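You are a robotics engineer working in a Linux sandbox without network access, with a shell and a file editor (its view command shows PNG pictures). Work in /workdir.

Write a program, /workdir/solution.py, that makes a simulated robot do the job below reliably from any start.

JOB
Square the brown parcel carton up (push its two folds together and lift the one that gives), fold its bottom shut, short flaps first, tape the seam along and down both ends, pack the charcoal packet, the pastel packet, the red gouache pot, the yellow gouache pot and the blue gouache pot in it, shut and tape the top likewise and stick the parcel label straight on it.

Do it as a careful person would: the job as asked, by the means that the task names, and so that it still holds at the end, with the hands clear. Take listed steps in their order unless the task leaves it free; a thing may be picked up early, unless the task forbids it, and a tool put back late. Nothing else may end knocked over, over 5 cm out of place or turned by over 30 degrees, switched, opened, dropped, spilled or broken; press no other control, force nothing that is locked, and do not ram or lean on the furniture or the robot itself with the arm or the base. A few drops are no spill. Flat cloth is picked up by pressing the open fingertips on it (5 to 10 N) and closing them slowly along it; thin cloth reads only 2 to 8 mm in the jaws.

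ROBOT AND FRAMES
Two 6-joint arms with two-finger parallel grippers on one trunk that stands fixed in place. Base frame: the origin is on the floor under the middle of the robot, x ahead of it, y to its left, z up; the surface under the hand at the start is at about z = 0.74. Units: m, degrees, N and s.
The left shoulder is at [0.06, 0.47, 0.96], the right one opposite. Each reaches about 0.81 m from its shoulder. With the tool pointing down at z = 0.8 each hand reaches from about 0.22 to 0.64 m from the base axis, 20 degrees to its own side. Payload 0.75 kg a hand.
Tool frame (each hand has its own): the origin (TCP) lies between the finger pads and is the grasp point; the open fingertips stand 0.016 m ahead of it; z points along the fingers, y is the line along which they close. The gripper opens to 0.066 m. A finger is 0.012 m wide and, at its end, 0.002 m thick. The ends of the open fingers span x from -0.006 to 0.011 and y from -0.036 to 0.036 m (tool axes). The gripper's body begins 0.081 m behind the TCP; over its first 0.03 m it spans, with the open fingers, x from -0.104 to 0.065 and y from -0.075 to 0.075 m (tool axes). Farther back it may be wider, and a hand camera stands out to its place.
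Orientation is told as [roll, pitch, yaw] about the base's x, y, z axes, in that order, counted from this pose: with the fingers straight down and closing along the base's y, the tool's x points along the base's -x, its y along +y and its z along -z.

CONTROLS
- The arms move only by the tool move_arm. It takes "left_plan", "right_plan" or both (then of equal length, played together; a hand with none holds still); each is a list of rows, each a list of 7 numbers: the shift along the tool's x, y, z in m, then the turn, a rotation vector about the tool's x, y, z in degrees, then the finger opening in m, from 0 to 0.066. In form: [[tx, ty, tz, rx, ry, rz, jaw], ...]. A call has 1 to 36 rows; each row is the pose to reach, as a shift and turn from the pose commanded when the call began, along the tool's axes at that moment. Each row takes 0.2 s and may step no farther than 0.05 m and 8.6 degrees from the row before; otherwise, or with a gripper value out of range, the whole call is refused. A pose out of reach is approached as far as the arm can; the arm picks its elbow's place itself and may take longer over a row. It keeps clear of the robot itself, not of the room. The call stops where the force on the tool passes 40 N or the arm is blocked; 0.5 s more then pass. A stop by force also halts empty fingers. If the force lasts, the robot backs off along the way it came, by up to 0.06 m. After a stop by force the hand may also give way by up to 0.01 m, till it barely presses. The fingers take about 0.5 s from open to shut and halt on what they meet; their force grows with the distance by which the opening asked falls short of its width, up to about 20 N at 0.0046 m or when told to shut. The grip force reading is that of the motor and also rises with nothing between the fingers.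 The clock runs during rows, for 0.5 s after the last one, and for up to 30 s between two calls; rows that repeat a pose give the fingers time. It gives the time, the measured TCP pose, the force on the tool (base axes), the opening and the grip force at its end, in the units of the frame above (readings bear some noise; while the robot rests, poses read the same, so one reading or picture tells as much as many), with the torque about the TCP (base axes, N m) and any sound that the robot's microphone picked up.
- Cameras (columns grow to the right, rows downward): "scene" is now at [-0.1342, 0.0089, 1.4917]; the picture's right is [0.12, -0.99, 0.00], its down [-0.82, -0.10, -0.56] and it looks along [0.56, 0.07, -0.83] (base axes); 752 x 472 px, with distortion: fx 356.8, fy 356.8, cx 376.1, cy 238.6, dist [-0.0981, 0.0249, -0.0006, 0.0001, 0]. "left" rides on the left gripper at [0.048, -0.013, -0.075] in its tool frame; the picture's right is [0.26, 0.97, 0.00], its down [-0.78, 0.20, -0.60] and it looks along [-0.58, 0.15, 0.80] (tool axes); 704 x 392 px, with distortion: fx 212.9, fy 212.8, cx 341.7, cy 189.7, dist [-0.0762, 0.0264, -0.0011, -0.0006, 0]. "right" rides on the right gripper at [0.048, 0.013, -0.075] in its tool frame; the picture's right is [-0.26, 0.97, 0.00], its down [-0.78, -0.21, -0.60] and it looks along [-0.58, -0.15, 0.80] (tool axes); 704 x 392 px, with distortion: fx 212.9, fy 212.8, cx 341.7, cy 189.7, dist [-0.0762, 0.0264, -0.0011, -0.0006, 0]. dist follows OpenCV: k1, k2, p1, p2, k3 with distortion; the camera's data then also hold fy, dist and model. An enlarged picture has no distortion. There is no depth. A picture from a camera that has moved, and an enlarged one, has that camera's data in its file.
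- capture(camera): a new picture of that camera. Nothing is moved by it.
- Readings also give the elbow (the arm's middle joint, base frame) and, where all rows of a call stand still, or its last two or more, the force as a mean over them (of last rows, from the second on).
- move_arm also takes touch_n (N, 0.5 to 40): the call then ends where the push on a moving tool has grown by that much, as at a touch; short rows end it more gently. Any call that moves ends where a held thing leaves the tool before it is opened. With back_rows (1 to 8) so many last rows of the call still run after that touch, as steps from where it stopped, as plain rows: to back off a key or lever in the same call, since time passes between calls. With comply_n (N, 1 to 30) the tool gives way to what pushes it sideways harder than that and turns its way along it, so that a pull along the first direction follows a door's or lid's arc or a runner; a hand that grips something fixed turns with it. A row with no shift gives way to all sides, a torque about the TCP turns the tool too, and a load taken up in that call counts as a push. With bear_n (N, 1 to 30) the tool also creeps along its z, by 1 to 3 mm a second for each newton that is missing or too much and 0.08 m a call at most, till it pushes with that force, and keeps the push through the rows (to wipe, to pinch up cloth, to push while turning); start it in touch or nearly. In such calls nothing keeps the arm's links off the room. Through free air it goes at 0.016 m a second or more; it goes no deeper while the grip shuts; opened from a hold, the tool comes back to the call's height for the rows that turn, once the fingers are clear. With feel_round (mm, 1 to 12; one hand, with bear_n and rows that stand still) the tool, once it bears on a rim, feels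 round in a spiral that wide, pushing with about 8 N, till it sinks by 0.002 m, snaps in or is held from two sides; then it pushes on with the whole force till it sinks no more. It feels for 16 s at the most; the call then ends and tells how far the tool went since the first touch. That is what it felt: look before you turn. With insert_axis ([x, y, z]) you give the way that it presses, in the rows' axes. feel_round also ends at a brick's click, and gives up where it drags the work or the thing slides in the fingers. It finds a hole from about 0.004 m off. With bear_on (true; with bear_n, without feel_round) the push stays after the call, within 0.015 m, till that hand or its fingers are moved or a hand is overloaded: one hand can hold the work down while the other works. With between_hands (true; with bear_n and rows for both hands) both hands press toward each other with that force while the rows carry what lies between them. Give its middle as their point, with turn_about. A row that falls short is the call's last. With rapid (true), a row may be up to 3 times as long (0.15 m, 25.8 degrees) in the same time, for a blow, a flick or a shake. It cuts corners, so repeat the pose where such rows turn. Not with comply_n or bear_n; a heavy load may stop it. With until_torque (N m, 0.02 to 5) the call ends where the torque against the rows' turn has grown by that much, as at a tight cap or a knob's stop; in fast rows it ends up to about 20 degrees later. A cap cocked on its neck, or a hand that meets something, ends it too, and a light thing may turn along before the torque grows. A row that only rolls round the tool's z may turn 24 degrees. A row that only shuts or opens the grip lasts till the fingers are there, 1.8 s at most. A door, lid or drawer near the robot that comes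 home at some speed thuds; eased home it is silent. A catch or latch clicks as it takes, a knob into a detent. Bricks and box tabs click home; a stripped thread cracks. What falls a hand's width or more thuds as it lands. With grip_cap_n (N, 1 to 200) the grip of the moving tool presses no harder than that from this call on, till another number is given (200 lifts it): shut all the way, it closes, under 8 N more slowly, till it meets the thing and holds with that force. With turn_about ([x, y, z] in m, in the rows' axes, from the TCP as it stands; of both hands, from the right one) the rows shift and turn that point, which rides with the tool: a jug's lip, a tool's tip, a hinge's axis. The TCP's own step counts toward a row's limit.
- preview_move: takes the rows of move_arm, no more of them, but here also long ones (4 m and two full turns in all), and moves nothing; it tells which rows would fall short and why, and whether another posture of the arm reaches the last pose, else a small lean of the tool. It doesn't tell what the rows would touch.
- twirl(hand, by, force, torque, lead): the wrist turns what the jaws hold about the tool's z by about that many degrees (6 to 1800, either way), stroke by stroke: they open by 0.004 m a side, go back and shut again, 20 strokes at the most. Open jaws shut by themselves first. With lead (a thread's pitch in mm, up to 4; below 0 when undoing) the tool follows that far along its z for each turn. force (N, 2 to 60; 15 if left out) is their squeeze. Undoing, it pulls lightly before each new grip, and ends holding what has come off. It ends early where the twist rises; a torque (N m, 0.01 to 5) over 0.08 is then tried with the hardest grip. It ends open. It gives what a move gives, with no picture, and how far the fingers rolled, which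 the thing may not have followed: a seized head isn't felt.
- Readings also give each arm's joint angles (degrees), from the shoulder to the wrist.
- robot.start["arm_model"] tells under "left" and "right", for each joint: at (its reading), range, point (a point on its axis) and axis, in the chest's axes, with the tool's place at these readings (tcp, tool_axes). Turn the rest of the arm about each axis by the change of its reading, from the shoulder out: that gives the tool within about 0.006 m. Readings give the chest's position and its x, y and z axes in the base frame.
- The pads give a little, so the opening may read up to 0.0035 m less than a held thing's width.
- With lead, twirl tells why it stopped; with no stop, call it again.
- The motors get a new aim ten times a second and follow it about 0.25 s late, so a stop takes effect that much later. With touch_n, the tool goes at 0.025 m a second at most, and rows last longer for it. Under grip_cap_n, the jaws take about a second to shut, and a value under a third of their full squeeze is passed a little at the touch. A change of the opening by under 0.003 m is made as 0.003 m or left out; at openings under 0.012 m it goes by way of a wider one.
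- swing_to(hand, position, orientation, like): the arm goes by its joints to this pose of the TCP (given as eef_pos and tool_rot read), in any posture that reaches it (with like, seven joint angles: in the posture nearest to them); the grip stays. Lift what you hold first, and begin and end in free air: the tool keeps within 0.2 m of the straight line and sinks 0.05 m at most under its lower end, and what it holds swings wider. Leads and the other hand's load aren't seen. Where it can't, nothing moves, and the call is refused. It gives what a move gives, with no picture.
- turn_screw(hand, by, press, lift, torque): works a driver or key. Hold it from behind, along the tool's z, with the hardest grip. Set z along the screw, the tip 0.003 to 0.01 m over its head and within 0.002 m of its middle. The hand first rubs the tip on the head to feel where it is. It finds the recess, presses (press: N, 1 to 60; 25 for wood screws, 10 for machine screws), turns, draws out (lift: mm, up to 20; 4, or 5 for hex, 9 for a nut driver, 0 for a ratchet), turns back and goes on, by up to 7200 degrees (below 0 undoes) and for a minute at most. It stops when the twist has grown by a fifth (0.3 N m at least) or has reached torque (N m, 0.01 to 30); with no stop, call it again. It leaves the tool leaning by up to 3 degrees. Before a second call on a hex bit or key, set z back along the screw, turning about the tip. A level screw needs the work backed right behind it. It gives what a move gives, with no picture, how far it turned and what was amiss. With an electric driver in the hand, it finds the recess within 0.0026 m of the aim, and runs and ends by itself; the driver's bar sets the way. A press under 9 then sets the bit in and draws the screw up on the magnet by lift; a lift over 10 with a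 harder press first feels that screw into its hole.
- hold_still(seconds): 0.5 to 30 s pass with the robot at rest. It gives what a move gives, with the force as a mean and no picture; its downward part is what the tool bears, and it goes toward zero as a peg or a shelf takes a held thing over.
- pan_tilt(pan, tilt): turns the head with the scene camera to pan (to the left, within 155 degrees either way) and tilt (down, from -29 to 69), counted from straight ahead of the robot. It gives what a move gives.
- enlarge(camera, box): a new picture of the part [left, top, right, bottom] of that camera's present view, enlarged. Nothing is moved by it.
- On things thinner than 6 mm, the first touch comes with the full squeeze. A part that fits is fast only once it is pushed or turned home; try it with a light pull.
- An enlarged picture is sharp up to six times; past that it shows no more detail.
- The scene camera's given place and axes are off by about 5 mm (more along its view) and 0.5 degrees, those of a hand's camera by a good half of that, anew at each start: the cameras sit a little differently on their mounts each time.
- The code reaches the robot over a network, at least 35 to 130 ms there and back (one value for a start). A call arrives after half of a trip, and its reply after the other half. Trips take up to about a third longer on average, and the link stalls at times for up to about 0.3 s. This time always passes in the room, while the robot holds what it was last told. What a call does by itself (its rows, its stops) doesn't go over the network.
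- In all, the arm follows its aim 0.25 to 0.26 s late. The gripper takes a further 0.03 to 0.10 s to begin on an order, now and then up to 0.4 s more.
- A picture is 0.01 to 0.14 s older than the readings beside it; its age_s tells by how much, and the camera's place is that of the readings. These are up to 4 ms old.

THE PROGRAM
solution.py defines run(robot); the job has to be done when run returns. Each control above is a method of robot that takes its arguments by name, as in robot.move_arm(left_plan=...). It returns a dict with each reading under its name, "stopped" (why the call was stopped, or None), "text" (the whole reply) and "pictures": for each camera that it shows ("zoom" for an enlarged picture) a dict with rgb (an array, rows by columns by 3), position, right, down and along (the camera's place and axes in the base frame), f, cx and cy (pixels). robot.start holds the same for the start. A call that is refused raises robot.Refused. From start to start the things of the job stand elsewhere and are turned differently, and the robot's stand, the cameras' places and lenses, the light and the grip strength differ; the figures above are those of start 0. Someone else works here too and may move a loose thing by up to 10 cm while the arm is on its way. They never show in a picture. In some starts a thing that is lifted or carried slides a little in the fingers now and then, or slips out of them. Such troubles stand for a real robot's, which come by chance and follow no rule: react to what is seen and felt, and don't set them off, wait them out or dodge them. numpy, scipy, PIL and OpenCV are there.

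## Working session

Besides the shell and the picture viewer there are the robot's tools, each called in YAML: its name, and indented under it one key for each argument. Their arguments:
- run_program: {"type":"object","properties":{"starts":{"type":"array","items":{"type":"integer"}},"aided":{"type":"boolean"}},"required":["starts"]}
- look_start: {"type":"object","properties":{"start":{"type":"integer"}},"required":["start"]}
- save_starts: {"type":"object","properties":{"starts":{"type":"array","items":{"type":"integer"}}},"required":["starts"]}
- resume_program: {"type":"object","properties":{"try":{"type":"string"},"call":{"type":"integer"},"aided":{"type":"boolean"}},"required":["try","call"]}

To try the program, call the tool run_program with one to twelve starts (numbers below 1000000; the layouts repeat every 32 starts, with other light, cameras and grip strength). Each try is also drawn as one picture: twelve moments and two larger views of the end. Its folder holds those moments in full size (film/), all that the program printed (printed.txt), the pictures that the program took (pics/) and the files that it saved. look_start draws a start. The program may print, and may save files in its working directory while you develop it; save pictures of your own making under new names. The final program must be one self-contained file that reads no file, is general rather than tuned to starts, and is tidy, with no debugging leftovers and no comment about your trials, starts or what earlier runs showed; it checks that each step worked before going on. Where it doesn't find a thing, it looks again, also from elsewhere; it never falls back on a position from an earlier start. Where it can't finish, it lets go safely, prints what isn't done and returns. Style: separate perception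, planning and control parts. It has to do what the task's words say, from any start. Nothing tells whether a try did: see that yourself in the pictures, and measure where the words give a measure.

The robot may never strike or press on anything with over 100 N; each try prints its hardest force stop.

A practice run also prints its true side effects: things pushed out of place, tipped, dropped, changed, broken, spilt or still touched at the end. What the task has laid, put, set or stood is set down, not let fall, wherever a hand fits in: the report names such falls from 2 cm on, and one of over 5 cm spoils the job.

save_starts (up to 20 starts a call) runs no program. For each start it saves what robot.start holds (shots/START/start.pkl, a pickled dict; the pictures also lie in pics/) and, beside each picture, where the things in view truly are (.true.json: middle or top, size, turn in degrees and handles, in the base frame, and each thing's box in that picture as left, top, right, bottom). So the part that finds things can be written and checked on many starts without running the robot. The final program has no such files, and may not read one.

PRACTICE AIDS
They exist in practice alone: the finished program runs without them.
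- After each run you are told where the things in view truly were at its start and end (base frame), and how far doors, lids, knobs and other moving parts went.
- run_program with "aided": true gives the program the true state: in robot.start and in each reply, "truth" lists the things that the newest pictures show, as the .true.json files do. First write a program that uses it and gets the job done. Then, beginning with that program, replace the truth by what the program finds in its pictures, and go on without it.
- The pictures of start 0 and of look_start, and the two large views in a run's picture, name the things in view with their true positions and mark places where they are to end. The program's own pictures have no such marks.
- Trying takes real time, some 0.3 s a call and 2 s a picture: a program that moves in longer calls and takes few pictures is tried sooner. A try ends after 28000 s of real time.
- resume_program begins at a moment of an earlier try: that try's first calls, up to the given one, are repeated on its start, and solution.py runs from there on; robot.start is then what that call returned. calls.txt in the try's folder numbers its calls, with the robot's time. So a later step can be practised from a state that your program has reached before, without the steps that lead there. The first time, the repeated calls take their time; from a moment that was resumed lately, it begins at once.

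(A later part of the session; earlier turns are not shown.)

```bash
cd /workdir; sed -n 305,350p dev/src/e_job.py; cat dev/src/d_plan.py
```

```text
            self.bring_carton(TIPPING_PLACE, 0.02, 8)
            frames = tipping(self.carton.frame)
            self.carry_by_walls(TIPPING_HOLD, frames)
            self.look_at_carton(Tube(*frames[-1][:2, 3], yaw_of(frames[-1]), 90, shut=True))
        if isinstance(self.carton, Carton):
            raise Trouble("the carton is still standing")

    # Folding --------------------------------------------------------------------------

    def seal(self, folding_place, taping_place):
        """Folds the upper flaps shut and tapes them."""
        if max(self.carton.long) < 30:
            self.bring_carton(folding_place, 0.03, 12)
            self.fold_short_flaps()
            self.untaped = list(STROKES)
        else:
            self.look_at_carton(*self.carton.sprung())
        self.bring_carton(taping_place, 0.012, 5)
        self.gun = self.eyes.find(GUN, self.gun[:2, 3])
        self.fold_long_flaps()
        self.take_gun()
        self.tape()
        self.withdraw()
        self.inspect_tape()

    def fold_short_flaps(self):
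        """Bends the short flaps in well beyond level, for them to stay about level."""
        arms, carton = self.arms, self.carton.frame
        inward = np.linspace(-20, SHORT_OVERBEND, 20)
        paths = both(on_short_flap, [raised(carton, 0.06)] + [carton] * 20, np.r_[inward[0], inward])
        self.go_to_carton({hand: PUSHING_JAW for hand in HANDS}, paths)
        arms.follow(paths, step=0.015)
        self.carton = replace(self.carton, short=(90, 90))
        show(arms, 'short'); angles('flap')
        arms.wait(10 + 10 * min(self.failures, 2))
        arms.follow(both(on_short_flap, [carton] * 6 + [raised(carton, 0.06)], np.r_[np.linspace(SHORT_OVERBEND, 60, 6), 60]))
        angles('flap')

    def spread_long_flaps(self):
        """Bends the long flaps outward, to make room for the hand."""
        self.bring_carton(PACKING_PLACE, 0.02, 8)
        arms, carton = self.arms, self.carton.frame
        outward = np.linspace(-22, 72, 12)
        paths = both(spreading, [raised(carton, 0.06)] + [carton] * 12, np.r_[outward[0], outward])
        self.go_to_carton({hand: 0.0 for hand in HANDS}, paths)
        arms.follow(paths, step=0.015)


# ======================================================================================
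# Planning: hand poses
# ======================================================================================

SIGN = {LEFT: -1, RIGHT: 1}  # the end of the carton's x axis at which each hand works


def pitched(direction, pitch):
    cos, sin = cos_sin(pitch)
    return cos * unit(direction) - sin * Z


def level_jaws(direction, pitch):
    """Tool axes along a level direction, pitched down, closing sideways and with the camera underneath."""
    return tool_axes(pitched(direction, pitch), np.cross(Z, direction))


def with_point_at(point, rotation, local):
    """The tool pose that brings a point of the tool frame to a place."""
    return pose(point - rotation @ local, rotation)


def tip_corners(jaw):
    return FINGERTIP + block((-0.0055, 0.0055), (-jaw / 2 - 0.002, jaw / 2 + 0.002), (0.001,))


def touching(point, normal, rotation, jaw):
    """The fingertips over a point of a surface, with their nearest corner on it."""
    corners = tip_corners(jaw) @ rotation.T
    middle = corners.mean(axis=0)
    return pose(point - middle - normal * ((corners - middle) @ normal).min(), rotation)


def both(poses_of, *arguments):
    """Paths for both hands, from a function of the hand and one waypoint's arguments."""
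    return {hand: [poses_of(hand, *values) for values in zip(*arguments)] for hand in HANDS}


def away(hand, tool):
    """A short way back along the fingers and up, as far as the arm easily reaches."""
    path = [backed(tool, 0.04), raised(backed(tool, 0.04), np.clip(1.0 - tool[2, 3], 0.0, 0.08))]
    return [tool] + [waypoint for waypoint in path if stretch(hand, waypoint) < 0.595]


# Making room --------------------------------------------------------------------------

GUN_ASIDE = np.array([0.345, -0.295])
SQUARING_PLACE = np.array([0.485, 0.02, -90.0])


def outline(xs, ys, count=12):
    return block(np.linspace(*xs, count), np.linspace(*ys, count), (0.0,))


GUN_BULK = (drum(*GUN_ROLL[:2], ROLL_RADIUS, (0.0, 0.056)), block((-0.155, -0.03), (-0.03, 0.0), (0.0, 0.05)),
            block((-0.04, 0.0), (-0.03, 0.035), (0.0, 0.01)),
            np.vstack([drum(*GUN_ROLLER[:2], 0.016, (0.0, 0.058)), block((0.06,), (-0.03, 0.04), (0.0, 0.058))]))


def gun_hold(gun):
    """Straight down on the handle, with the hand's camera toward the roller."""
    return gun @ pose(GUN_HOLD + GUN_Z * Z, rolled(DOWN, 180))


def gun_aside(room, gun):
    """Where the gun lies least in the way: near the robot, and as far to the right as there is room."""
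    def cost(frame):
        gap = room.around(place(frame, np.vstack(GUN_BULK)))
        return np.linalg.norm(frame[:2, 3] - GUN_ASIDE) + 0.0005 * abs(yaw_of(frame)) - 5 * min(gap, 0.012)

    return min((level(GUN_ASIDE[0], y, TABLE_Z, yaw) for y in np.arange(-0.295, -0.2, 0.005) for yaw in (-6, 0, 6)), key=cost)


def squaring_place(room):
    """Where the flat carton, with the fingers beside both its folds, has room."""
    half = FLAT_HALF + CARD
    needed = np.vstack([outline((-half, half), (-0.137, 0.137), 30), outline((-half - 0.03, -half), (-0.045, 0.045)),
                        outline((half, half + 0.045), (-0.025, 0.025))])

    def cost(change):
        x, y, yaw = SQUARING_PLACE + change
        gap = room.around(place(level(x, y, TABLE_Z, yaw), needed))
        return np.linalg.norm(change * [1, 1, 0.004]) - 5 * min(gap, 0.012)

    changes = block(np.arange(-0.04, 0.021, 0.01), np.arange(-0.05, 0.051, 0.005), (-9, -6, -3, 0, 3, 6, 9))
    x, y, yaw = SQUARING_PLACE + min(changes, key=cost)
    return level(x, y, TABLE_Z, yaw)


def on_flat_carton(hand, flat, height):
    """The open fingertips over the flat carton's walls."""
    rotation = level_jaws(-SIGN[hand] * flat[:3, 0], 65)
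    return touching(place(flat, [SIGN[hand] * 0.125, 0.0, 0.008 + height]), Z, rotation, JAW_OPEN)


# Squaring -----------------------------------------------------------------------------

FRONT_CORNER = FINGERTIP + [-0.0055, 0.0, 0.001]
KNIFE_EDGE = FINGERTIP + [0.0, -JAW_OPEN / 2, 0.001]
OVERBEND = 135
FOLD_HEIGHTS = (0.0, 0.002, -0.0015, 0.001, 0.0035)  # the right fold gives only to a push at the level of its crease
SQUEEZES = {LEFT: ((70, 90, 105, 135), (0.012, 0.013, 0.011, 0.006)), RIGHT: ((35, 90, 100), (0.012, 0.007, 0.005))}


def at_fold(hand, flat, angle, squeeze, height):
    """The left fingertips at the left fold, or the right hand's lower fingertip at the right one.

    Up to square the right fold rises round the crease next to it. Beyond, it stays and the left fold rises.
    Unless a squeeze is given, the hand aims as far inside the fold as it takes to move it at that angle.
    """
    squeeze = np.interp(angle, *SQUEEZES[hand]) if squeeze is None else squeeze
    crease = np.array([LENGTH - FLAT_HALF, 0.0, CARD])
    (cos, sin), (cos_over, sin_over) = cos_sin(min(angle, 90)), cos_sin(max(angle - 90, 0))
    right = crease + WIDTH * np.array([cos, 0.0, sin]) - 0.001 * Z
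    left = crease + LENGTH * np.array([-cos_over, 0.0, sin_over])
    left += [np.interp(angle, [30, 90], [0, -CARD]), 0.0, np.interp(angle, [30, 90], [0.001, 0.012])]
    inward = -SIGN[hand] * unit(right - left)
    if hand == LEFT:
        rotation = level_jaws(flat[:3, 0], np.interp(angle, [35, 88, 120], [74, 43, 25]))
        return with_point_at(place(flat, left + squeeze * inward + height * Z), rotation, FRONT_CORNER)
    rotation = tool_axes(pitched(-flat[:3, 0], np.interp(angle, [10, 60, 90, 140], [75, 45, 45, 25])), Z)
    return with_point_at(place(flat, right + squeeze * inward + height * Z), rotation, KNIFE_EDGE)


def off_fold(hand, tool, flat):
    along = flat[:3, 0]
    offsets = (0.03 * (Z - along), 0.15 * Z - 0.05 * along) if hand == LEFT else (0.04 * along, 0.06 * (Z + along))
    return [shifted(tool, offset) for offset in offsets]


# Moving the carton --------------------------------------------------------------------

FOLDING_PLACE = np.array([0.35, 0.0, -90.0])
BOTTOM_TAPING_PLACE, TOP_TAPING_PLACE = np.array([0.355, -0.07, -38.0]), np.array([0.374, -0.075, -37.0])
TIPPING_PLACE, PACKING_PLACE = np.array([0.40, 0.03, -90.0]), np.array([0.365, 0.05, -90.0])
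LABELLING_PLACE = np.array([0.345, 0.02, -105.0])
BOTTOM_UP_Z, UPRIGHT_Z = TABLE_Z + LONG_HINGE + FLAP, TABLE_Z + LID


def standing(spot, height):
    return level(spot[0], spot[1], height, spot[2])


def round_short_flap(hand, carton, angle=90.0, bend=0.0, back=0.0):
    """The jaws round the free edge of a short flap, which is bent outward; the walls are at the given angle."""
    wall = np.array([*cos_sin(angle), 0.0])
    outward = SIGN[hand] * np.cross(wall, Z)
    flap = turn(wall, SIGN[hand] * bend) @ Z
    point = SIGN[hand] * LENGTH / 2 * X + CARD / 2 * outward + 0.04 * wall + SHORT_HINGE * Z + 0.062 * flap
    cos, sin = cos_sin(20)
    return backed(carton @ pose(point, tool_axes(-cos * flap - sin * wall, np.cross(flap, wall))), back)


def standing_up(carton, goal):
    """Frames that take the lying carton to where it stands."""
    lifted = pose([0.45, 0.02, 0.93], goal[:3, :3] @ turn(X, 90))
    return [raised(carton, 0.01), raised(carton, 0.05), lifted, raised(blend(lifted, goal, 0.5), 0.025),
            raised(goal, 0.03), goal]


@dataclass(frozen=True)
class Hold:
    """Fingertips side by side on the end walls. They grip with their ends or their sides, but not aslant."""
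    across: float
    height: float
    pitch: float
    jaw: float
    squeeze: float

    def at(self, hand, carton, gap):
        outward = SIGN[hand] * X
        point = (END + gap) * outward + [0.0, self.across, self.height]
        return carton @ touching(point, outward, level_jaws(-outward, self.pitch), self.jaw)

    def way_to(self, hand, carton):
        """From the side of the hand's shoulder, with the hand's body above the long flaps."""
        if not self.pitch:
            return [raised(self.at(hand, carton, 0.03), 0.1), self.at(hand, carton, 0.02)]
        above = replace(self, height=0.05, pitch=85).at(hand, carton, 0.02)
        nearer = carton[:3, 1] * np.sign((SHOULDER[hand] - carton[:3, 3]) @ carton[:3, 1])
        return [shifted(above, 0.06 * nearer + 0.04 * Z), above, self.at(hand, carton, 0.014)]


TIPPING_HOLD = Hold(-0.05, 0.0, 0, 0.05, 0.011)


def sliding_hold(carton):
    return Hold(0.0, 0.015 if carton[2, 3] < BOTTOM_UP_Z - 0.01 else -0.025, 72, JAW_OPEN, 0.009)


def sliding(carton, goal):
    return [blend(carton, goal, share) for share in np.linspace(0, 1, 7)]


def tipping(carton):
    """Frames in which the carton is rolled onto its far wall, close above the table."""
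    frames = []
    for angle in range(0, 91, 10):
        cos, sin = cos_sin(angle)
        middle = [np.interp(angle, [0, 90], [TIPPING_PLACE[0], 0.48]), TIPPING_PLACE[1], TABLE_Z + 0.02]
        frames.append(pose(middle + ((LONG_HINGE + FLAP) * cos + SIDE * sin) * Z, turn(Z, -90) @ turn(X, -angle)))
    return [raised(carton, 0.02)] + frames + [raised(frames[-1], -0.02)]


# Folding ------------------------------------------------------------------------------

PUSHING_JAW, HOLDING_JAW = 0.04, 0.052
SHORT_OVERBEND = 170
HOLDING_AXES = level_jaws(X - 0.35 * Y, 53)


def on_flap(hinge, inward, angle, rotation, jaw, depth=0.0, radius=0.05):
    """Fingertips on the outer face of a flap that is folded in by an angle, in the carton's frame."""
    cos, sin = cos_sin(angle)
    normal = sin * Z - cos * inward
    return touching(hinge + radius * (sin * inward + cos * Z) + (CARD / 2 - depth) * normal, normal, rotation, jaw)


def on_short_flap(hand, carton, angle):
    """The hands' cameras face each other, for that is their slimmer side."""
    inward = -SIGN[hand] * X
    rotation = rolled(level_jaws(inward, np.interp(angle, [60, 150], [65, 88])), 180)
    return carton @ on_flap(SHORT_HINGE * Z - (END - CARD / 2) * inward, inward, angle, rotation, PUSHING_JAW)


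def on_long_flap(hand, carton, angle, depth=0.0):
    """The left hand has the far flap and reaches it along the seam, so that it can go on to hold both."""
    inward = SIGN[hand] * Y
    hinge = LONG_HINGE * Z - (SIDE - CARD / 2) * inward
    if hand == RIGHT:
        return carton @ on_flap(hinge + np.interp(angle, [55, 90], [-0.02, 0.025]) * X, inward, angle,
                                level_jaws(Y - 0.4 * X, 53), PUSHING_JAW, depth, 0.058)
    rotation = level_jaws(X - np.interp(angle, [-40, 10], [1.1, 0.35]) * Y, np.interp(angle, [-40, 10], [42, 53]))
    return carton @ on_flap(hinge + np.interp(angle, [-40, 10, 55, 90], [0.019, 0.009, 0.009, -0.025]) * X, inward, angle,
                            rotation, HOLDING_JAW, depth, np.interp(angle, [30, 90], [0.062, 0.044]))


def spreading(hand, carton, angle):
    """The shut fingertips on the inner face of a long flap that is bent outward by an angle."""
    outward = -SIGN[hand] * Y
    hinge = LONG_HINGE * Z + (SIDE - CARD / 2) * outward + SIGN[hand] * np.interp(angle, [-22, 0], [0.02, 0]) * X
    return carton @ on_flap(hinge, outward, angle, rolled(level_jaws(-SIGN[hand] * X, 66), 180), 0.0, radius=0.06)


def astride_seam(carton, depth):
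    """The left fingertips on both long flaps, toward their near end."""
    return carton @ touching(np.array([-0.055, 0.0, LID - depth]), Z, HOLDING_AXES, HOLDING_JAW)


def beside_seam(carton, depth):
    """The left fingertips on the far flap, out of the tape gun's way."""
    return carton @ touching(np.array([-0.02, 0.06, LID - depth]), Z, level_jaws(X - 1.5 * Y, 47), HOLDING_JAW)


# Packing ------------------------------------------------------------------------------

# Where the goods stand, clear of the sweep of the short flaps, and the pitch at which the hand fits in there.
SLOTS = dict(zip(GOODS, ((-0.0485, 0.0, 82), (0.0485, 0.0, 82), (0.0, 0.05, 66), (0.0, 0.0, 80), (0.0, -0.05, 103))))
SPREAD = 36
CLEAR_OF_FLAPS = UPRIGHT_Z + SHORT_HINGE + FLAP + 0.018


def goods_grip(good, low=False):
    """The hand's pose in the frame of one of the goods. A low grip also takes a pot that lies on its side."""
    height = good.size[2] + 0.001 if len(good.yaws) > 1 else 0.031 if low else 0.042
    return pose(height * Z, level_jaws(X, SLOTS[good][2]))


def within(carton, frame):
    return bool(np.all(np.abs(place(invert(carton), frame[:3, 3])[:2]) < (END, SIDE)))


def goods_hold(good, frame, carton, others):
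    """The frame of a thing, turned for a hold that clears the carton's flaps and the other things."""
    def cost(turned):
        tool = turned @ goods_grip(good)
        hand = place(tool, np.vstack(HAND_SOLIDS))
        fingers = place(tool, block((0,), (-0.045, 0.045), (0,)))
        gap = min([np.linalg.norm(fingers[:, :2] - other[:2, 3], axis=1).min() for other in others], default=1)
        in_deck = np.minimum(DECK[:, 0].max() + 0.015 - hand[:, 0], DECK[0, 2] + 0.025 - hand[:, 2]).max()
        in_flaps = place(invert(carton), hand)[:, 0].max() + END + 0.015
        return abs(yaw_of(turned)) + 4000 * np.maximum([in_deck, in_flaps, 0.045 - gap], 0).sum()

    return min((frame @ level(0, 0, 0, yaw) for yaw in range(0, 360, 10 if len(good.yaws) == 1 else 180)), key=cost)


def into_slot(good, carton):
    """Frames of a thing from over the carton's near flap down to its place; it leans toward the middle."""
    along, across, _ = SLOTS[good]
    floor = -LID + CARD * (2 if along else 1)
    slot = carton @ pose([along, across, floor], turn(Y, -150 * along) @ turn(Z, 90))
    high = carton @ level(-0.06, 0.0, CLEAR_OF_FLAPS - carton[2, 3], 90)
    inside = carton @ pose([along / 3, across / 2, 0.055], invert(carton)[:3, :3] @ slot[:3, :3])
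    return [high, inside, shifted(slot, 0.032 * Z - 0.1 * along * carton[:3, 0]), slot]


# Taping -------------------------------------------------------------------------------

# Each waypoint: the roller's place along the seam, its height over the lid, and the rise of the handle.
OVER_FAR_END = (0.115, 0.04, 100)


@dataclass(frozen=True)
class Stroke:
    """The roller comes by some waypoints, is pressed on at the first of the next, rolls along those and leaves.

    Pressing changes a waypoint as given per metre; on the walls that makes up for the gun twisting in the jaws.
    It goes on by the extra depth once the tape takes. The spots are where the tape shows afterward.
    """
    coming: tuple
    rolling: tuple
    leaving: tuple
    pressing: tuple
    extra: float
    spots: tuple


def wall_spots(end):
    return tuple((end * END, 0, LID - depth) for depth in (0.013, 0.024, 0.035))


def lid_spots(end):
    return tuple((end * along, 0, LID) for along in np.arange(0.006, 0.112, 0.013))


ON_WALL = END - 0.001 + ROLLER_RADIUS
UP_FAR_WALL = Stroke(((0.165, 0.045, 105), (0.168, -0.036, 117)),
                     tuple((ON_WALL, *rest) for rest in ((-0.038, 117), (-0.025, 117), (-0.01, 116), (0.005, 114), (0.03, 110))),
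                     (OVER_FAR_END,), (-1, 0.35, 220), 0.008, wall_spots(1))
ALONG_FAR_HALF = Stroke(((0.108, 0.045, 100),),
                        ((0.108, ROLLER_RADIUS, 100), (0.07, ROLLER_RADIUS, 100), (0.008, ROLLER_RADIUS, 97)),
                        ((0.008, 0.035, 97),), (0, -1, 0), 0.004, lid_spots(1))
ALONG_NEAR_HALF = Stroke(((0.018, 0.045, 95),),
                         tuple((x, ROLLER_RADIUS, 93 + 60 * x) for x in (0.018, -0.025, -0.07, -0.122)),
                         ((-0.135, 0.035, 80),), (0, -1, 0), 0.002, lid_spots(-1))
DOWN_NEAR_WALL = Stroke(((-0.168, 0.045, 55), (-0.168, -0.006, 37)),
                        tuple((-ON_WALL, *rest) for rest in ((-0.014, 34), (-0.005, 34), (-0.02, 34), (-0.034, 34),
                                                             (-0.046, 34), (-0.046, 48))),
                        ((-0.16, -0.03, 52), (-0.165, 0.035, 60)), (1, 0.5, -230), 0.003, wall_spots(-1))
STROKES = (UP_FAR_WALL, ALONG_FAR_HALF, ALONG_NEAR_HALF, DOWN_NEAR_WALL)
FIRM_LAG = 0.0105                 # the roller is held off its wanted place by this much when it presses well
SIDESTEPS = (0.0, 0.012, -0.012)  # across the seam, tried in turn while no tape takes


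def behind_far_wall(carton):
    """The way to where the hand's camera looks back at the end wall that the scene camera cannot see."""
    return [carton @ pose(point, level_jaws(-X, 88)) for point in ([0.18, -0.08, LID + 0.055], [0.18, 0.0, LID + 0.008])]


def gun_on(carton, along, height, rise):
    """The gun over the seam; it leans a little toward the shoulder where the arm would be too stretched."""
    cos, sin = cos_sin(rise)
    handle = sin * Z - cos * X
    upright = np.column_stack([-handle, np.cross(Y, handle), -Y])

    def leaning(angle):
        return carton @ with_point_at(np.array([along, 0.0, LID + height]), turn(X, angle) @ upright, ROLLER)

    leans = [12, 6, 0]
    return leaning(np.interp(EASY_STRETCH, [stretch(RIGHT, leaning(lean) @ gun_grip()) for lean in leans], leans))


def laying_down(gun, grip):
    """Hand poses from where the hanging gun's roller meets the table, to where the gun lies as given."""
    start = gun @ pose(np.zeros(3), turn(Y, 36)) @ grip
    lowest = place(start @ invert(grip), np.vstack(GUN_BULK))[:, 2].min()
    start = pose(np.r_[gun_hold(gun)[:2, 3], start[2, 3] + TABLE_Z - lowest], start[:3, :3])
    return [start, pose(place(gun, grip[:3, 3]), gun_hold(gun)[:3, :3])]


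def beyond_carton(carton):
    """A gun pose on the way between its resting place and the far end of the seam."""
    return shifted(gun_on(carton, 0.15, 0.02, 105), -0.1 * carton[:3, 1])


def off_carton(carton, gun):
    """Gun poses that take the roller from wherever it is on the carton to over the far end of the seam."""
    along, across, _ = place(invert(carton) @ gun, ROLLER)
    if abs(across) > 0.05:
        return []
    if abs(along) < END:
        return [gun_on(carton, along, 0.05, 95), gun_on(carton, *OVER_FAR_END)]
    waypoints = [(0.168, 0.035, 105)] if along > 0 else [*DOWN_NEAR_WALL.leaving, (0.0, 0.05, 90)]
    return [gun_on(carton, *waypoint) for waypoint in waypoints + [OVER_FAR_END]]


def lifting(gun):
    return shifted(gun_hold(gun), [0.0, -0.015, 0.19])


def way_to_seam(gun, carton):
    """Gun poses from where it hangs over its resting place to beside the far end of the seam."""
    high = shifted(lifting(gun) @ invert(gun_grip()), [0.0, -0.03, 0.08])
    return [high] + swung(high, beyond_carton(carton))


def swung(first, second, count=8):
    """Gun poses from one to the other, with the roller on a straight line."""
    middle = pose(ROLLER)
    return [blend(first @ middle, second @ middle, share) @ invert(middle) for share in np.linspace(0, 1, count + 1)[1:]]


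# Labelling ----------------------------------------------------------------------------

def pinch_on(label, along, height):
    """The frame of the label's held end, which is bent up so that the hand clears what the label lies on."""
    return label @ pose([LABEL_LENGTH / 2 - LABEL_FREE + along, 0.0, height], turn(Y, LABEL_BEND))


def to_label(label):
    return [pinch_on(label, *offset) @ label_grip() for offset in ((-0.015, 0.08), (-0.028, 0.02), (-0.028, 0), (0, 0))]


def peeling(label):
    return [pinch_on(label, *offset) @ label_grip() for offset in ((0.005, 0.025), (0.02, 0.055), (0.035, 0.085), (0.04, 0.15))]


def label_place(carton):
    """Amid the far long flap, with the free end toward the left hand."""
    return carton @ level(0.005, SIDE / 2 - 0.001, LID, 180)


def laying(spot):
    """Frames of the held end, from where the free end meets the carton till the label lies on it."""
    chords = ((LABEL_BEND + LABEL_DROOP, 1.0), (45, 0.995), (35, 0.985), (25, 0.98), (15, 0.98))
    return [pinch_on(spot, LABEL_FREE * (1 - share * cos_sin(angle)[0]), LABEL_FREE * share * cos_sin(angle)[1])
            for angle, share in chords]


def off_label(tool, label):
    return [shifted(tool, label[:3, :3] @ offset) for offset in ([-0.012, 0, -0.006], [-0.035, 0, -0.004], [-0.05, 0, 0.08])]


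def on_label(label, along, depth, jaw):
    """The left fingertips on the label."""
    return label @ touching(np.array([along, 0.0, -depth]), Z, level_jaws(-X, 60), jaw)


def rubbing(label, jaw):
    return [on_label(label, *waypoint, jaw) for waypoint in ((0.05, -0.04), (0.05, 0.005), (-0.05, 0.005), (-0.05, -0.04))]


def steadying(carton, depth):
    """The right fingertips on the near long flap."""
    return carton @ touching(np.array([0.09, -0.05, LID - depth]), Z, level_jaws(-X, 45), PUSHING_JAW)
```

```bash
cd /workdir; cat dev/src/c_view.py
```

```text
# ======================================================================================
# Perception: pictures and shapes in them
# ======================================================================================

def ramp(values, low, high):
    """-1 below the low value, 1 above the high one."""
    return np.clip((values - low) / (high - low) * 2 - 1, -1, 1)


def all_of(*scores):
    return np.minimum.reduce(scores)


class View:
    """An undistorted picture. Its hues count from that of the table, which takes out the colour cast."""

    def __init__(self, picture, mount=np.eye(4), table_hue=(0.0, 0.0)):
        axes = np.column_stack([picture["right"], picture["down"], picture["along"]])
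        self.told = pose(picture["position"], axes)
        self.camera = self.told @ mount
        self.focal, self.centre = picture["f"], np.array([picture["cx"], picture["cy"]])
        self.rgb = cv2.GaussianBlur(picture["rgb"].astype(np.float32), (0, 0), 0.8)
        logs = np.log(self.rgb + 4)
        self.light = logs.mean(axis=2)
        self.red = logs[..., 0] - logs[..., 1] - np.float32(table_hue[0])
        self.yellow = logs[..., 1] - logs[..., 2] - np.float32(table_hue[1])
        self.seen = np.ones(self.light.shape, bool)

    def hide(self, solids):
        """Sets aside what these dark solids may cover."""
        coloured = (np.maximum.reduce([brown(self), red(self), orange(self)]) > 0.5) | (
            (table_green(self) > 0.5) & (self.light > table_light(self) - 0.3))
        self.seen &= (self.mask(solids) == 0) | coloured

    def only_seen(self, evidence):
        return (evidence * self.seen).astype(np.float32)

    def project(self, points):
        local = place(invert(self.camera), points)
        return self.centre + self.focal * local[..., :2] / local[..., 2:]

    def on_level(self, pixels, height):
        """Where the rays through pixels meet a level plane."""
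        flat = (np.asarray(pixels, float) - self.centre) / self.focal
        rays = np.concatenate([flat, np.ones_like(flat[..., :1])], axis=-1) @ self.camera[:3, :3].T
        return self.camera[:3, 3] + rays * (height - self.camera[2, 3]) / rays[..., 2:]

    def scale(self, point):
        """Pixels per metre at a point."""
        return self.focal / place(invert(self.camera), point)[2]

    def mask(self, solids):
        """The pixels covered by convex solids, each given by its corners."""
        mask = np.zeros(self.light.shape, np.uint8)
        for corners in solids:
            pixels = np.clip(self.project(corners), -4000, 4000)
            cv2.fillConvexPoly(mask, cv2.convexHull(np.round(pixels * 16).astype(np.int32)), 1, cv2.LINE_8, 4)
        return mask

    def sample(self, image, points):
        pixels = self.project(points)
        return map_coordinates(image, [pixels[..., 1], pixels[..., 0]], order=1, cval=0.0)


def grey(view):
    return all_of(ramp(-view.yellow, 0.04, 0.12), ramp(-np.abs(view.red - 0.08), -0.26, -0.16),
                  ramp(view.yellow, -0.55, -0.42))


def table_green(view):
    return all_of(ramp(-view.red, -0.14, -0.04), ramp(view.red, -0.26, -0.16), ramp(view.yellow, -0.26, -0.16))


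def brown(view):
    return all_of(ramp(view.red, 0.11, 0.21), ramp(view.yellow - view.red, -0.48, -0.36),
                  ramp(-view.yellow, -0.46, -0.36), ramp(view.yellow, -0.12, -0.02))


def red(view):
    return all_of(ramp(view.red - view.yellow, 0.36, 0.52), ramp(view.red, 0.3, 0.4))


def orange(view):
    return all_of(ramp(view.red + view.yellow, 0.75, 0.95), ramp(view.yellow, 0.2, 0.3))


def yellow(view):
    return all_of(ramp(view.yellow, 0.2, 0.3), ramp(view.yellow - view.red, -0.06, 0.06))


def blue(view):
    return ramp(-view.yellow, 0.36, 0.5)


def green(view):
    return all_of(ramp(0.5 * np.maximum(view.yellow, 0) - view.red, 0.14, 0.26), ramp(-view.red, -0.06, 0.02))


def table_light(view):
    bare = (table_green(view) > 0) & view.seen
    return float(np.median(view.light[bare] if bare.sum() > 500 else view.light))


def black(view):
    """Dark or neutral, as a black thing with a white label is."""
    dark = all_of(ramp(table_light(view) - view.light, 0.6, 1.0), ramp(-np.hypot(view.red, view.yellow), -0.42, -0.3))
    return np.maximum(grey(view), dark)


def white(view):
    """Bright paper, with the print on it filled in."""
    light = cv2.morphologyEx(view.light, cv2.MORPH_CLOSE, np.ones((9, 9), np.uint8))
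    return all_of(ramp(light - table_light(view), 0.05, 0.45), ramp(-cv2.medianBlur(view.yellow, 5), -0.02, 0.06))


def paper(view, sheet):
    """What has the colour that the picture shows amid a sheet with the given corners."""
    light = cv2.morphologyEx(view.light, cv2.MORPH_CLOSE, np.ones((9, 9), np.uint8))
    middle = view.mask([(sheet + sheet.mean(axis=0)) / 2]) > 0
    channels = (cv2.medianBlur(view.red, 5), cv2.medianBlur(view.yellow, 5), 0.25 * light)
    return ramp(-np.linalg.norm([channel - np.median(channel[middle]) for channel in channels], axis=0), -0.16, -0.07)


def among_goods(colour):
    """Evidence for a coloured thing. Wood speaks against it, the table and other colours a little, print not at all."""
    def evidence(view):
        others = np.maximum.reduce([other(view) for other in (red, yellow, blue, green, table_green)])
        against = np.maximum(np.minimum(brown(view), -grey(view)), 0.4 * np.minimum(others, -grey(view)))
        own = colour(view)
        return np.where(own > 0, own, -np.maximum(against, 0))

    return evidence


def taken_in(view, evidence, solids):
    return cv2.sumElems(cv2.multiply(evidence, view.mask(solids), dtype=cv2.CV_32F))[0]


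def refine(view, evidence, solids_at, start, steps):
    """The parameters for which a model's outline takes in the most evidence."""
    def cost(change):
        return -taken_in(view, evidence, solids_at(start + change * steps))

    start, steps = np.asarray(start, float), np.asarray(steps, float)
    change = np.zeros(len(start))
    for size in (1.0, 0.4):
        simplex = change + size * np.vstack([np.zeros(len(start)), np.eye(len(start))])
        change = minimize(cost, change, method="Nelder-Mead",
                          options={"initial_simplex": simplex, "xatol": 0.03, "fatol": np.inf}).x
    return start + change * steps


def agreement(view, evidence, solids):
    """The share of a model that is in view, and the shares of that part which speak for and against it."""
    mask = view.mask(solids) > 0
    area = max(cv2.contourArea(cv2.convexHull(view.project(corners).astype(np.float32))) for corners in solids)
    shown = evidence[mask & view.seen]
    count = max(len(shown), 1)
    return count / max(mask.sum(), area, 1), (shown > 0.2).sum() / count, (shown < -0.2).sum() / count


def search(view, evidence, solids, height, centre, reach, yaws, cell=0.004):
    """The x, y and yaw at which the plan of the solids best matches the evidence on a level plane."""
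    half = int(max(np.linalg.norm(corners[:, :2], axis=1).max() for corners in solids) / cell) + 4
    count = int(reach / cell)
    steps = np.arange(-count - half, count + half + 1) * cell
    grid = np.stack(np.broadcast_arrays(centre[0] + steps, centre[1] + steps[:, None], height), axis=-1)
    plan = np.where(np.abs(grid[..., 1]) < TABLE_HALF_WIDTH, view.sample(evidence, grid), -0.5).astype(np.float32)
    found = []
    for yaw in yaws:
        inside = np.zeros((2 * half + 1,) * 2, np.float32)
        for corners in solids:
            cells = np.round((corners @ turn(Z, yaw).T)[:, :2] / cell + half).astype(np.int32)
            cv2.fillConvexPoly(inside, cv2.convexHull(cells), 1)
        ring = cv2.dilate(inside, np.ones((7, 7), np.uint8)) - inside
        scores = cv2.matchTemplate(plan, inside - 0.5 * ring, cv2.TM_CCORR)
        _, best, _, (column, row) = cv2.minMaxLoc(scores)
        found.append((best, centre[0] + (column - count) * cell, centre[1] + (row - count) * cell, yaw))
    return np.array(max(found)[1:])


@dataclass(frozen=True, eq=False)
class Thing:
    """Something that lies on a level surface: its convex solids, with the origin at its foot."""
    name: str
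    solids: tuple
    colour: object
    foot: float
    yaws: range

    @property
    def size(self):
        return np.ptp(np.vstack(self.solids), axis=0)

    def at(self, frame):
        return [place(frame, corners) for corners in self.solids]


def packet(name, length, height, colour):
    return Thing(name, (block((-length / 2, length / 2), (-0.0225, 0.0225), (0, height)),), colour, BOARD_Z,
                 range(-90, 90, 6))


def pot(name, colour):
    return Thing(name, (drum(0, 0, 0.021, (0, 0.036)), drum(0, 0, 0.019, (0.036, 0.052))), among_goods(colour), BOARD_Z,
                 range(1))


def wedge(half_length, half_width):
    """A part of the flat carton, which stands a little off the table toward its right fold."""
    across = (-half_width, half_width)
    return np.vstack([block((-half_length,), across, (0.0, 0.008)), block((half_length,), across, (0.006, 0.014)),
                      block((WIDTH - FLAT_HALF,), across, (0.0, 0.014))])


GOODS = (packet("charcoal packet", 0.14, 0.024, black), packet("pastel packet", 0.085, 0.022, among_goods(green)),
         pot("red gouache pot", red), pot("yellow gouache pot", yellow), pot("blue gouache pot", blue))
FLAT_CARTON = Thing("carton", (wedge(FLAT_HALF + 0.002, WALL / 2), wedge(FLAT_HALF - 0.003, WALL / 2 + FLAP)),
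                    brown, TABLE_Z, range(-180, 0, 4))
GUN = Thing("tape gun", (block((-0.153, -0.033), (-0.0255, -0.0055), (0.014, 0.044)), drum(0.036, 0.0085, 0.037, (0.054,))),
            red, TABLE_Z, range(-180, 180, 5))
LABEL = Thing("label", (block((-LABEL_LENGTH / 2, LABEL_LENGTH / 2), (-LABEL_WIDTH / 2, LABEL_WIDTH / 2), (0,)),),
              white, TABLE_Z + LABEL_Z, range(-90, 90, 5))


GUN_COLOURED = (GUN.solids[0], drum(*GUN_ROLL[:2], ROLL_RADIUS, (0.006, 0.054)),
                np.vstack([drum(*GUN_ROLLER[:2], ROLLER_RADIUS + 0.001, (0.006, 0.054)), block((0.075,), (0.045,), (0.006, 0.054))]))


def gun_grip(hang=GUN_HANG, slide=GUN_SLIDE):
    """The hand's pose in the gun's frame, with the gun swung down in the jaws."""
    return pose(GUN_HOLD + [slide, 0.0, GUN_Z - 0.004], turn(Y, -hang) @ rolled(DOWN, 180))


def label_grip(across=0.0, skew=0.0):
    """The hand's pose in the frame of the label's held end; the fingers come aslant from the right."""
    axes = tool_axes(turn(Z, 45) @ X, Z)
    return level(0.0, across, 0.0, skew) @ pose(-axes @ FINGERTIP, axes)


def hanging_label(tool, error, across, skew):
    """Corners of the label in a hand, whose place is in error by so much toward the label's free end."""
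    sheet = block((LABEL_FREE - LABEL_LENGTH, LABEL_FREE), (-LABEL_WIDTH / 2, LABEL_WIDTH / 2), (0.0,))
    return place(tool @ invert(label_grip(across, skew)), sheet @ turn(Y, LABEL_DROOP).T + error * turn(Y, -LABEL_BEND) @ X)


def rim_share(view, score, solids):
    """The share of the pixels just outside a model that have a positive score."""
    mask = view.mask(solids)
    rim = (cv2.dilate(mask, np.ones((15, 15), np.uint8)) > cv2.dilate(mask, np.ones((5, 5), np.uint8))) & view.seen
    return (score[rim] > 0.2).sum() / max(rim.sum(), 1)


def locate(view, thing, near, reach):
    """The frame of a thing near a place, or None if the picture does not show it."""
    evidence = view.only_seen(thing.colour(view))
    top = thing.foot + np.vstack(thing.solids)[:, 2].max()
    found = search(view, evidence, thing.solids, top - 0.3 * thing.size[2], near, reach, thing.yaws)
    for foot in (thing.foot, TABLE_Z):
        found = refine(view, evidence, lambda guess: thing.at(level(*guess[:2], foot, guess[2])),
                       found, [0.006, 0.006, 4.0 * (len(thing.yaws) > 1)])
        frame = level(*found[:2], foot, found[2])
        if foot != BOARD_Z or rim_share(view, table_green(view), thing.at(frame)) < 0.8:
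            break
    shown, for_it, against_it = agreement(view, evidence, thing.at(frame))
    stands_out = rim_share(view, evidence, thing.at(frame)) < 0.55
    return frame if stands_out and shown > 0.45 and for_it > 0.42 and against_it < 0.25 else None


def fit_carton(view, evidence, model, start, bends):
    """The model that best fits a carton that may have been moved; its parameters are x, y, yaw and some angles."""
    changes = block(np.linspace(-0.09, 0.09, 7), np.linspace(-0.09, 0.09, 7), (-15, 0, 15))
    found = max(start + np.pad(changes, ((0, 0), (0, len(bends)))),
                key=lambda guess: taken_in(view, evidence, model(guess).solids()))
    for steps in ([0.02, 0.02, 8, *np.multiply(bends, 0.3)], [0.006, 0.006, 2, *bends]):
        found = refine(view, evidence, lambda guess: model(guess).solids(), found, steps)
    return model(found)


@dataclass(frozen=True)
class Tube:
    """The carton lying on a long wall, with its walls at an angle to each other and its far flaps shut or straight."""
    x: float
    y: float
    yaw: float
    angle: float
    shut: bool = False

    @classmethod
    def of(cls, flat, angle):
        """The flat carton, opened to an angle."""
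        return cls(*place(flat, (cos_sin(angle)[0] - 1) * WIDTH / 2 * X)[:2], yaw_of(flat), angle)

    @property
    def frame(self):
        height = TABLE_Z + CARD + cos_sin(self.angle)[1] * WIDTH / 2
        return pose([self.x, self.y, height], turn(Z, self.yaw) @ turn(X, 90))

    @property
    def flat(self):
        """The frame that it has when it is pressed flat."""
        return level(self.x, self.y, TABLE_Z, self.yaw) @ pose((1 - cos_sin(self.angle)[0]) * WIDTH / 2 * X)

    def solids(self):
        cos, sin = cos_sin(self.angle)
        corners = block((-END + 0.001, END - 0.001), (-1, 1), (-LID if self.shut else -WALL / 2 - FLAP, WALL / 2 + FLAP))
        corners[:, :2] = corners[:, :1] * [1, 0] + corners[:, 1:2] * [cos * WIDTH / 2, sin * WIDTH / 2 + CARD]
        return [place(self.frame, corners)]

    def fitted(self, view, evidence):
        return fit_carton(view, evidence, lambda guess: Tube(*guess, self.shut), [self.x, self.y, self.yaw, self.angle],
                          [0 if self.shut else 8])


@dataclass(frozen=True)
class Carton:
    """The standing carton, and by how much its upper flaps are folded in."""
    frame: np.ndarray
    short: tuple = (0.0, 0.0)
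    long: tuple = (0.0, 0.0)

    def solids(self):
        solids = [block((-END, END), (-SIDE, SIDE), (TABLE_Z - self.frame[2, 3], LONG_HINGE))]
        for angles, axis, reach, half, height in ((self.short, X, END, SIDE - 0.006, SHORT_HINGE),
                                                  (self.long, Y, SIDE, END - 0.004, LONG_HINGE)):
            for side, angle in zip((-1, 1), angles):
                cos, sin = cos_sin(angle)
                axes = np.column_stack([cos * Z - sin * side * axis, np.cross(Z, axis), sin * Z + cos * side * axis])
                hinge = side * (reach - CARD / 2) * axis + height * Z
                solids.append(place(pose(hinge, axes), block((0, FLAP), (-half, half), (-CARD / 2, CARD / 2))))
        return [place(self.frame, corners) for corners in solids]

    def sprung(self):
        """The states that it may be in once its folded long flaps are let go."""
        return [replace(self, long=(angle, angle)) for angle in (45, 90)]

    def fitted(self, view, evidence):
        def carton(guess):
            return Carton(level(*guess[:2], self.frame[2, 3], guess[2]), self.short, tuple(guess[3:]))

        return fit_carton(view, evidence, carton, [*self.frame[:2, 3], yaw_of(self.frame), *self.long],
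                          [6 * (angle < 80) for angle in self.long])


def taped(view, carton, spot):
    """Whether a spot on the seam's line differs in colour from the card beside it; None if it is not in view."""
    def colour(across):
        points = place(carton, np.add(spot, across * Y) + block((-0.002, 0, 0.002), (-0.008, 0, 0.008), (0,)))
        seen = view.sample(view.seen.astype(np.float32), points).min() > 0.5
        return np.median([view.sample(hue, points) for hue in (view.red, view.yellow)], axis=1) if seen else None

    on, *beside = map(colour, (0.0, -0.044, 0.044))
    contrasts = [np.linalg.norm(on - card) for card in beside if card is not None and on is not None]
    print('%.2f' % min(contrasts, default=9), end=' ')
    return bool(min(contrasts) > 0.05) if contrasts else None


class Room:
    """How far places on the table are from anything that is not bare table."""
    CELL, CORNER = 0.004, np.array([0.15, -0.6])

    def __init__(self, view, leaving):
        rows, columns = np.indices((160, 300))
        grid = np.dstack([self.CORNER + self.CELL * np.dstack([rows, columns]), np.full(rows.shape, TABLE_Z)])
        gone = cv2.dilate(view.mask(leaving), np.ones((13, 13), np.uint8)) > 0
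        taken = view.sample(((table_green(view) < 0) & view.seen & ~gone).astype(float), grid) > 0.5
        taken = cv2.morphologyEx(taken.astype(np.uint8), cv2.MORPH_OPEN, np.ones((3, 3), np.uint8))
        self.distance = self.CELL * (cv2.distanceTransform(1 - taken, cv2.DIST_L2, 5)
                                     - cv2.distanceTransform(taken, cv2.DIST_L2, 5))

    def around(self, points):
        """The least distance of the points; below zero where they are in something."""
        cells = (points[:, :2] - self.CORNER) / self.CELL
        return map_coordinates(self.distance, cells.T, order=1, mode="nearest").min()


# ======================================================================================
# Perception: the robot itself
# ======================================================================================

DECK = block((0.0, 0.19), (-0.7, 0.7), (0.835,))
HAND_SOLIDS = (block((-0.035, 0.035), (-0.08, 0.08), (-0.19, -0.078)),
               block((-0.108, 0.0), (-0.04, 0.04), (-0.14, -0.078)),
               block((0.0, 0.075), (-0.035, 0.035), (-0.13, -0.06)))
SURVEY_POSTURES = np.array([[37, 41, 75, 25, 69, -149], [53, 34, 61, 61, 83, -159], [33, 34, 112, 94, 92, -144],
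                            [58, 40, 67, 47, 68, -79], [31, 33, 90, 65, 61, -9], [52, 36, 83, 86, 26, 45],
                            [40, 19, 115, 78, 39, 58], [48, 24, 77, 21, 83, 19]], float)
MOUNT_SPREAD = np.array([0.0035, 0.0035, 0.006, 0.4, 0.4, 0.4])
OFFSET_SPREAD = np.array([1.0, 0.8, 0.8, 2.5, 2.5, 2.0])


def finger(side, width, length=0.02, margin=0.0):
    """Corners of the end of a finger, in the tool frame."""
    def section(back):
        half, thickness = 0.0052 + 0.24 * back + margin, min(0.0015 + 0.5 * back, 0.028) + margin
        return block((-half, half), side * (width / 2 + np.array([0.0003 - margin, thickness])), (margin - back,))

    return np.vstack([section(0.0), section(min(length, 0.05)), section(length)]) + FINGERTIP


def robot_solids(hand, joints, width):
    tool, points, _ = chain(hand, joints)
    solids = [place(tool, corners) for corners in HAND_SOLIDS]
    solids += [place(tool, finger(side, width, 0.095, 0.003)) for side in (-1, 1)]
    ends = [points[0], points[2], points[4], backed(tool, 0.15)[:3, 3]]
    cube = block(*[(-0.035, 0.035)] * 3)
    return solids + [np.vstack([first + cube, second + cube]) for first, second in zip(ends, ends[1:])]


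def find_fingertips(view, tool, width):
    """Pairs of a point in the tool frame and its pixel, for each fingertip that stands out."""
    darkest, ground = np.percentile(view.rgb[..., 1], [5, 75])
    dark = np.maximum(ramp((ground - view.rgb[..., 1]) / (ground - darkest + 1), 0.3, 0.7),
                      ramp(-view.yellow, 0.06, 0.2)).astype(np.float32)
    reach, play, rim = (np.array([0.035, 0.004, 0.004]) * view.scale(tool[:3, 3])).astype(int)
    masks = [view.mask([place(tool, finger(side, width))]) for side in (-1, 1)]
    both = masks[0] | masks[1]
    left, top, wide, high = cv2.boundingRect(cv2.dilate(both, np.ones((2 * rim + 1,) * 2, np.uint8)))
    window = np.pad(dark, reach)[top:top + high + 2 * reach, left:left + wide + 2 * reach]
    rows, columns = np.indices(dark.shape)
    scores = []
    for side, mask in zip((-1, 1), masks):
        end, root = view.project(place(tool, FINGERTIP + [[0, side * width / 2, 0], [0, side * width / 2, -0.018]]))
        ahead = (columns - root[0]) * (end - root)[0] + (rows - root[1]) * (end - root)[1] > 0
        ring = cv2.dilate(mask, cv2.getStructuringElement(cv2.MORPH_ELLIPSE, (2 * rim + 1,) * 2)) > both
        template = ((mask.astype(np.float32) - ring) * ahead)[top:top + high, left:left + wide]
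        scores.append(cv2.matchTemplate(window, template / (np.abs(template).sum() + 1), cv2.TM_CCORR))
    column, row = cv2.minMaxLoc((scores[0] + scores[1])[play:-play, play:-play])[3]
    found = []
    for side, score in zip((-1, 1), scores):
        _, best, _, spot = cv2.minMaxLoc(score[row:row + 2 * play + 1, column:column + 2 * play + 1])
        point = FINGERTIP + [0, side * width / 2, -0.004]
        if best > 0.6:
            found.append((point, view.project(place(tool, point)) + np.add(spot, (column, row)) - reach))
    return found


class Calibration:
    """Finds the scene camera's mounting error and the errors of the joint readings from the fingertips."""

    def __init__(self):
        self.sightings, self.touches = [], []
        self.mount, self.offset = self._unpack(np.zeros(18))

    @staticmethod
    def _unpack(values):
        shift, tilt = np.split(values[:6] * MOUNT_SPREAD, 2)
        return (pose(shift, Rotation.from_rotvec(tilt, degrees=True).as_matrix()),
                dict(zip(HANDS, values[6:].reshape(2, 6) * OFFSET_SPREAD)))

    def _misfits(self, values):
        mount, offset = self._unpack(values)
        misfits = []
        for hand, told, point, camera, slope in self.sightings:
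            spot = place(invert(camera @ mount) @ corrected(hand, *told, offset[hand]), point)
            misfits += list(spot[:2] - slope * spot[2])
        for hand, told, corners, height in self.touches:
            misfits.append(place(corrected(hand, *told, offset[hand]), corners)[:, 2].min() - height)
        return np.r_[np.array(misfits) / 0.0008, values]

    def solve(self):
        """Returns the typical misfit that is left."""
        result = least_squares(self._misfits, np.zeros(18), loss="soft_l1")
        self.mount, self.offset = self._unpack(result.x)
        return 0.0008 * np.median(np.abs(result.fun[:-18]))


# ======================================================================================
# Perception: looking
# ======================================================================================

HEAD_TILT = 56


class Eyes:
    """Takes the pictures, and finds things in them."""

    def __init__(self, arms):
        self.arms = arms
        self.calibration = Calibration()
        self.table_hue = (0.0, 0.0)
        self.lens = None

    def turn_head(self, pan):
        self.arms.call("pan_tilt", pan=pan, tilt=HEAD_TILT)
        self.lens = self.arms.call("capture", camera="scene")["pictures"]["scene"]

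    def look(self, point, radius):
        """An enlarged picture that shows at least so much on every side of a point."""
        whole = View(self.lens)
        flat = (whole.project(point) - whole.centre) / whole.focal
        pixel = whole.centre + whole.focal * flat * (1 + self.lens.get("dist", [0])[0] * min(flat @ flat, 1.5))
        size = np.array(whole.light.shape[::-1])
        half = size * min(radius * whole.scale(point) / size[1], 0.5)
        pixel = np.clip(pixel, half, size - half)
        reply = self.arms.call("enlarge", camera="scene", box=np.r_[pixel - half, pixel + half].astype(int).tolist())
        view = View(reply["pictures"]["zoom"], self.calibration.mount, self.table_hue)
        view.hide([DECK] + [corners for hand in HANDS
                            for corners in robot_solids(hand, self.arms.joints(hand), self.arms.width(hand))])
        return view

    def look_from(self, hand):
        """The middle of what a hand's camera sees."""
        picture = self.arms.call("enlarge", camera=hand, box=[140, 80, 560, 314])["pictures"]["zoom"]
        tool, told = self.arms.measured(hand), View(picture).told
        view = View(picture, invert(told) @ tool @ invert(self.arms.told(hand)[0]) @ told, self.table_hue)
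        view.seen &= view.mask([place(tool, finger(side, self.arms.width(hand), 0.06, 0.002)) for side in (-1, 1)]) == 0
        keep('hand', picture, self.arms, mount=invert(told) @ view.camera, hue=self.table_hue)
        return view

    def learn_table_hue(self):
        self.table_hue = (0.0, 0.0)
        view = self.look(np.array([0.65, 0.15, TABLE_Z]), 0.25)
        spots = block(np.linspace(0.55, 0.85, 30), np.linspace(-0.05, 0.4, 30), (TABLE_Z,))
        self.table_hue = tuple(np.median(view.sample(hue, spots)) for hue in (view.red, view.yellow))

    def sight_fingertips(self, hand):
        tool = self.arms.measured(hand)
        view = self.look(tool[:3, 3], 0.08)
        found = find_fingertips(view, tool, self.arms.width(hand))
        self.calibration.sightings += [(hand, self.arms.told(hand), point, view.told, (pixel - view.centre) / view.focal)
                                       for point, pixel in found]
        return len(found)

    def update_calibration(self):
        misfit = self.calibration.solve()
        for hand in HANDS:
            self.arms.set_offset(hand, self.calibration.offset[hand])
        return misfit

    def spot(self, thing, near, reach):
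        """One look for a thing within a distance of a place."""
        centre = np.array([near[0], near[1], thing.foot])
        return locate(self.look(centre, reach + 0.55 * thing.size.max()), thing, near, reach)

    def insist(self, name, attempt):
        """What an attempt to see something gives. Failing a first look it looks wider, then from other places."""
        found = attempt(0.0)
        if found is None:
            for hand in self.arms.free_hands():
                self.arms.park(hand)
            found = attempt(0.1)
        for pan in (25, -25):
            if found is None:
                self.turn_head(pan)
                found = attempt(0.2)
                self.turn_head(0)
        if found is None:
            raise Trouble(f"the {name} is not to be seen")
        return found

    def find(self, thing, near, reach=0.11):
        return self.insist(thing.name, lambda wider: self.spot(thing, near, reach + wider))

    def room(self, leaving):
        """The free room on the table once the given solids have left it."""
        return Room(self.look(np.array([0.42, 0.0, TABLE_Z]), 0.33), leaving)

    def carton(self, *expected, wider=0.0):
        """The carton as it is seen, in the likeliest of the given states, or None if none fits about there."""
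        view = self.look(expected[0].frame[:3, 3], 0.3 + wider / 2)
        evidence = view.only_seen(np.maximum(brown(view), np.minimum(orange(view), 0)))
        found = max((state.fitted(view, evidence) for state in expected),
                    key=lambda state: taken_in(view, evidence, state.solids()))
        shown, for_it, _ = agreement(view, np.maximum(evidence, orange(view)), found.solids())
        print('   seen', type(found).__name__, mm(found.frame[:2, 3]), round(yaw_of(found.frame)), np.round(getattr(found, 'angle', None) or found.long), round(shown, 2), round(for_it, 2), '| true', truebox())
        return found if shown > 0.3 and for_it > 0.7 else None

    def find_carton(self, *expected):
        return self.insist("carton", lambda wider: self.carton(*expected, wider=wider))

    def held_gun(self, before, doubt):
        """The hang and slide of the gun in the right hand, sought within a doubt of the earlier ones; None if not seen."""
        tool = self.arms.measured(RIGHT)
        view = self.look(place(tool @ invert(gun_grip()), GUN_ROLL + 0.02 * X), 0.17)
        evidence = view.only_seen(np.maximum(red(view), orange(view)))

        def solids(guess):
            return [place(tool @ invert(gun_grip(*guess)), corners) for corners in GUN_COLOURED]

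        found = refine(view, evidence, solids, before, doubt)
        shown, for_it, _ = agreement(view, evidence, solids(found))
        print('   gun', found[0].round(), mm(found[1]), round(shown, 2), round(for_it, 2), 'roller err', rollererr(tool @ invert(gun_grip(*found))))
        plausible = abs(found[0] - GUN_HANG) < 16 and abs(found[1]) < 0.03
        return found if plausible and shown > 0.5 and for_it > 0.4 else None

    def sheet(self, corners_at):
        """The shifts and the skew with which a label's model fits what is seen, or None if no label is about there."""
        expected = corners_at(np.zeros(3))
        view = self.look(expected.mean(axis=0), 0.1)
        evidence = view.only_seen(paper(view, expected))
        found = refine(view, evidence, lambda guess: [corners_at(guess)], np.zeros(3), [0.006, 0.005, 3])
        shown, for_it, _ = agreement(view, evidence, [corners_at(found)])
        rim = rim_share(view, evidence, [corners_at(found)])
        print('   label', mm(found[:2]), found[2:].round(1), round(shown, 2), round(for_it, 2), round(rim, 2))
        return found if shown > 0.5 and for_it > 0.6 and rim < 0.4 else None

    def held_label(self):
        """The right hand's pose on the label that it holds, or None if it is not seen there."""
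        found = self.sheet(lambda guess: hanging_label(self.arms.measured(RIGHT), *guess))
        return None if found is None else label_grip(*found[1:])

    def stuck_label(self, spot):
        """The frame of the label that lies about on a spot, or None if it is not seen there."""
        found = self.sheet(lambda guess: LABEL.at(spot @ level(*guess[:2], 0.0, guess[2]))[0])
        return None if found is None else spot @ level(*found[:2], 0.0, found[2])
```

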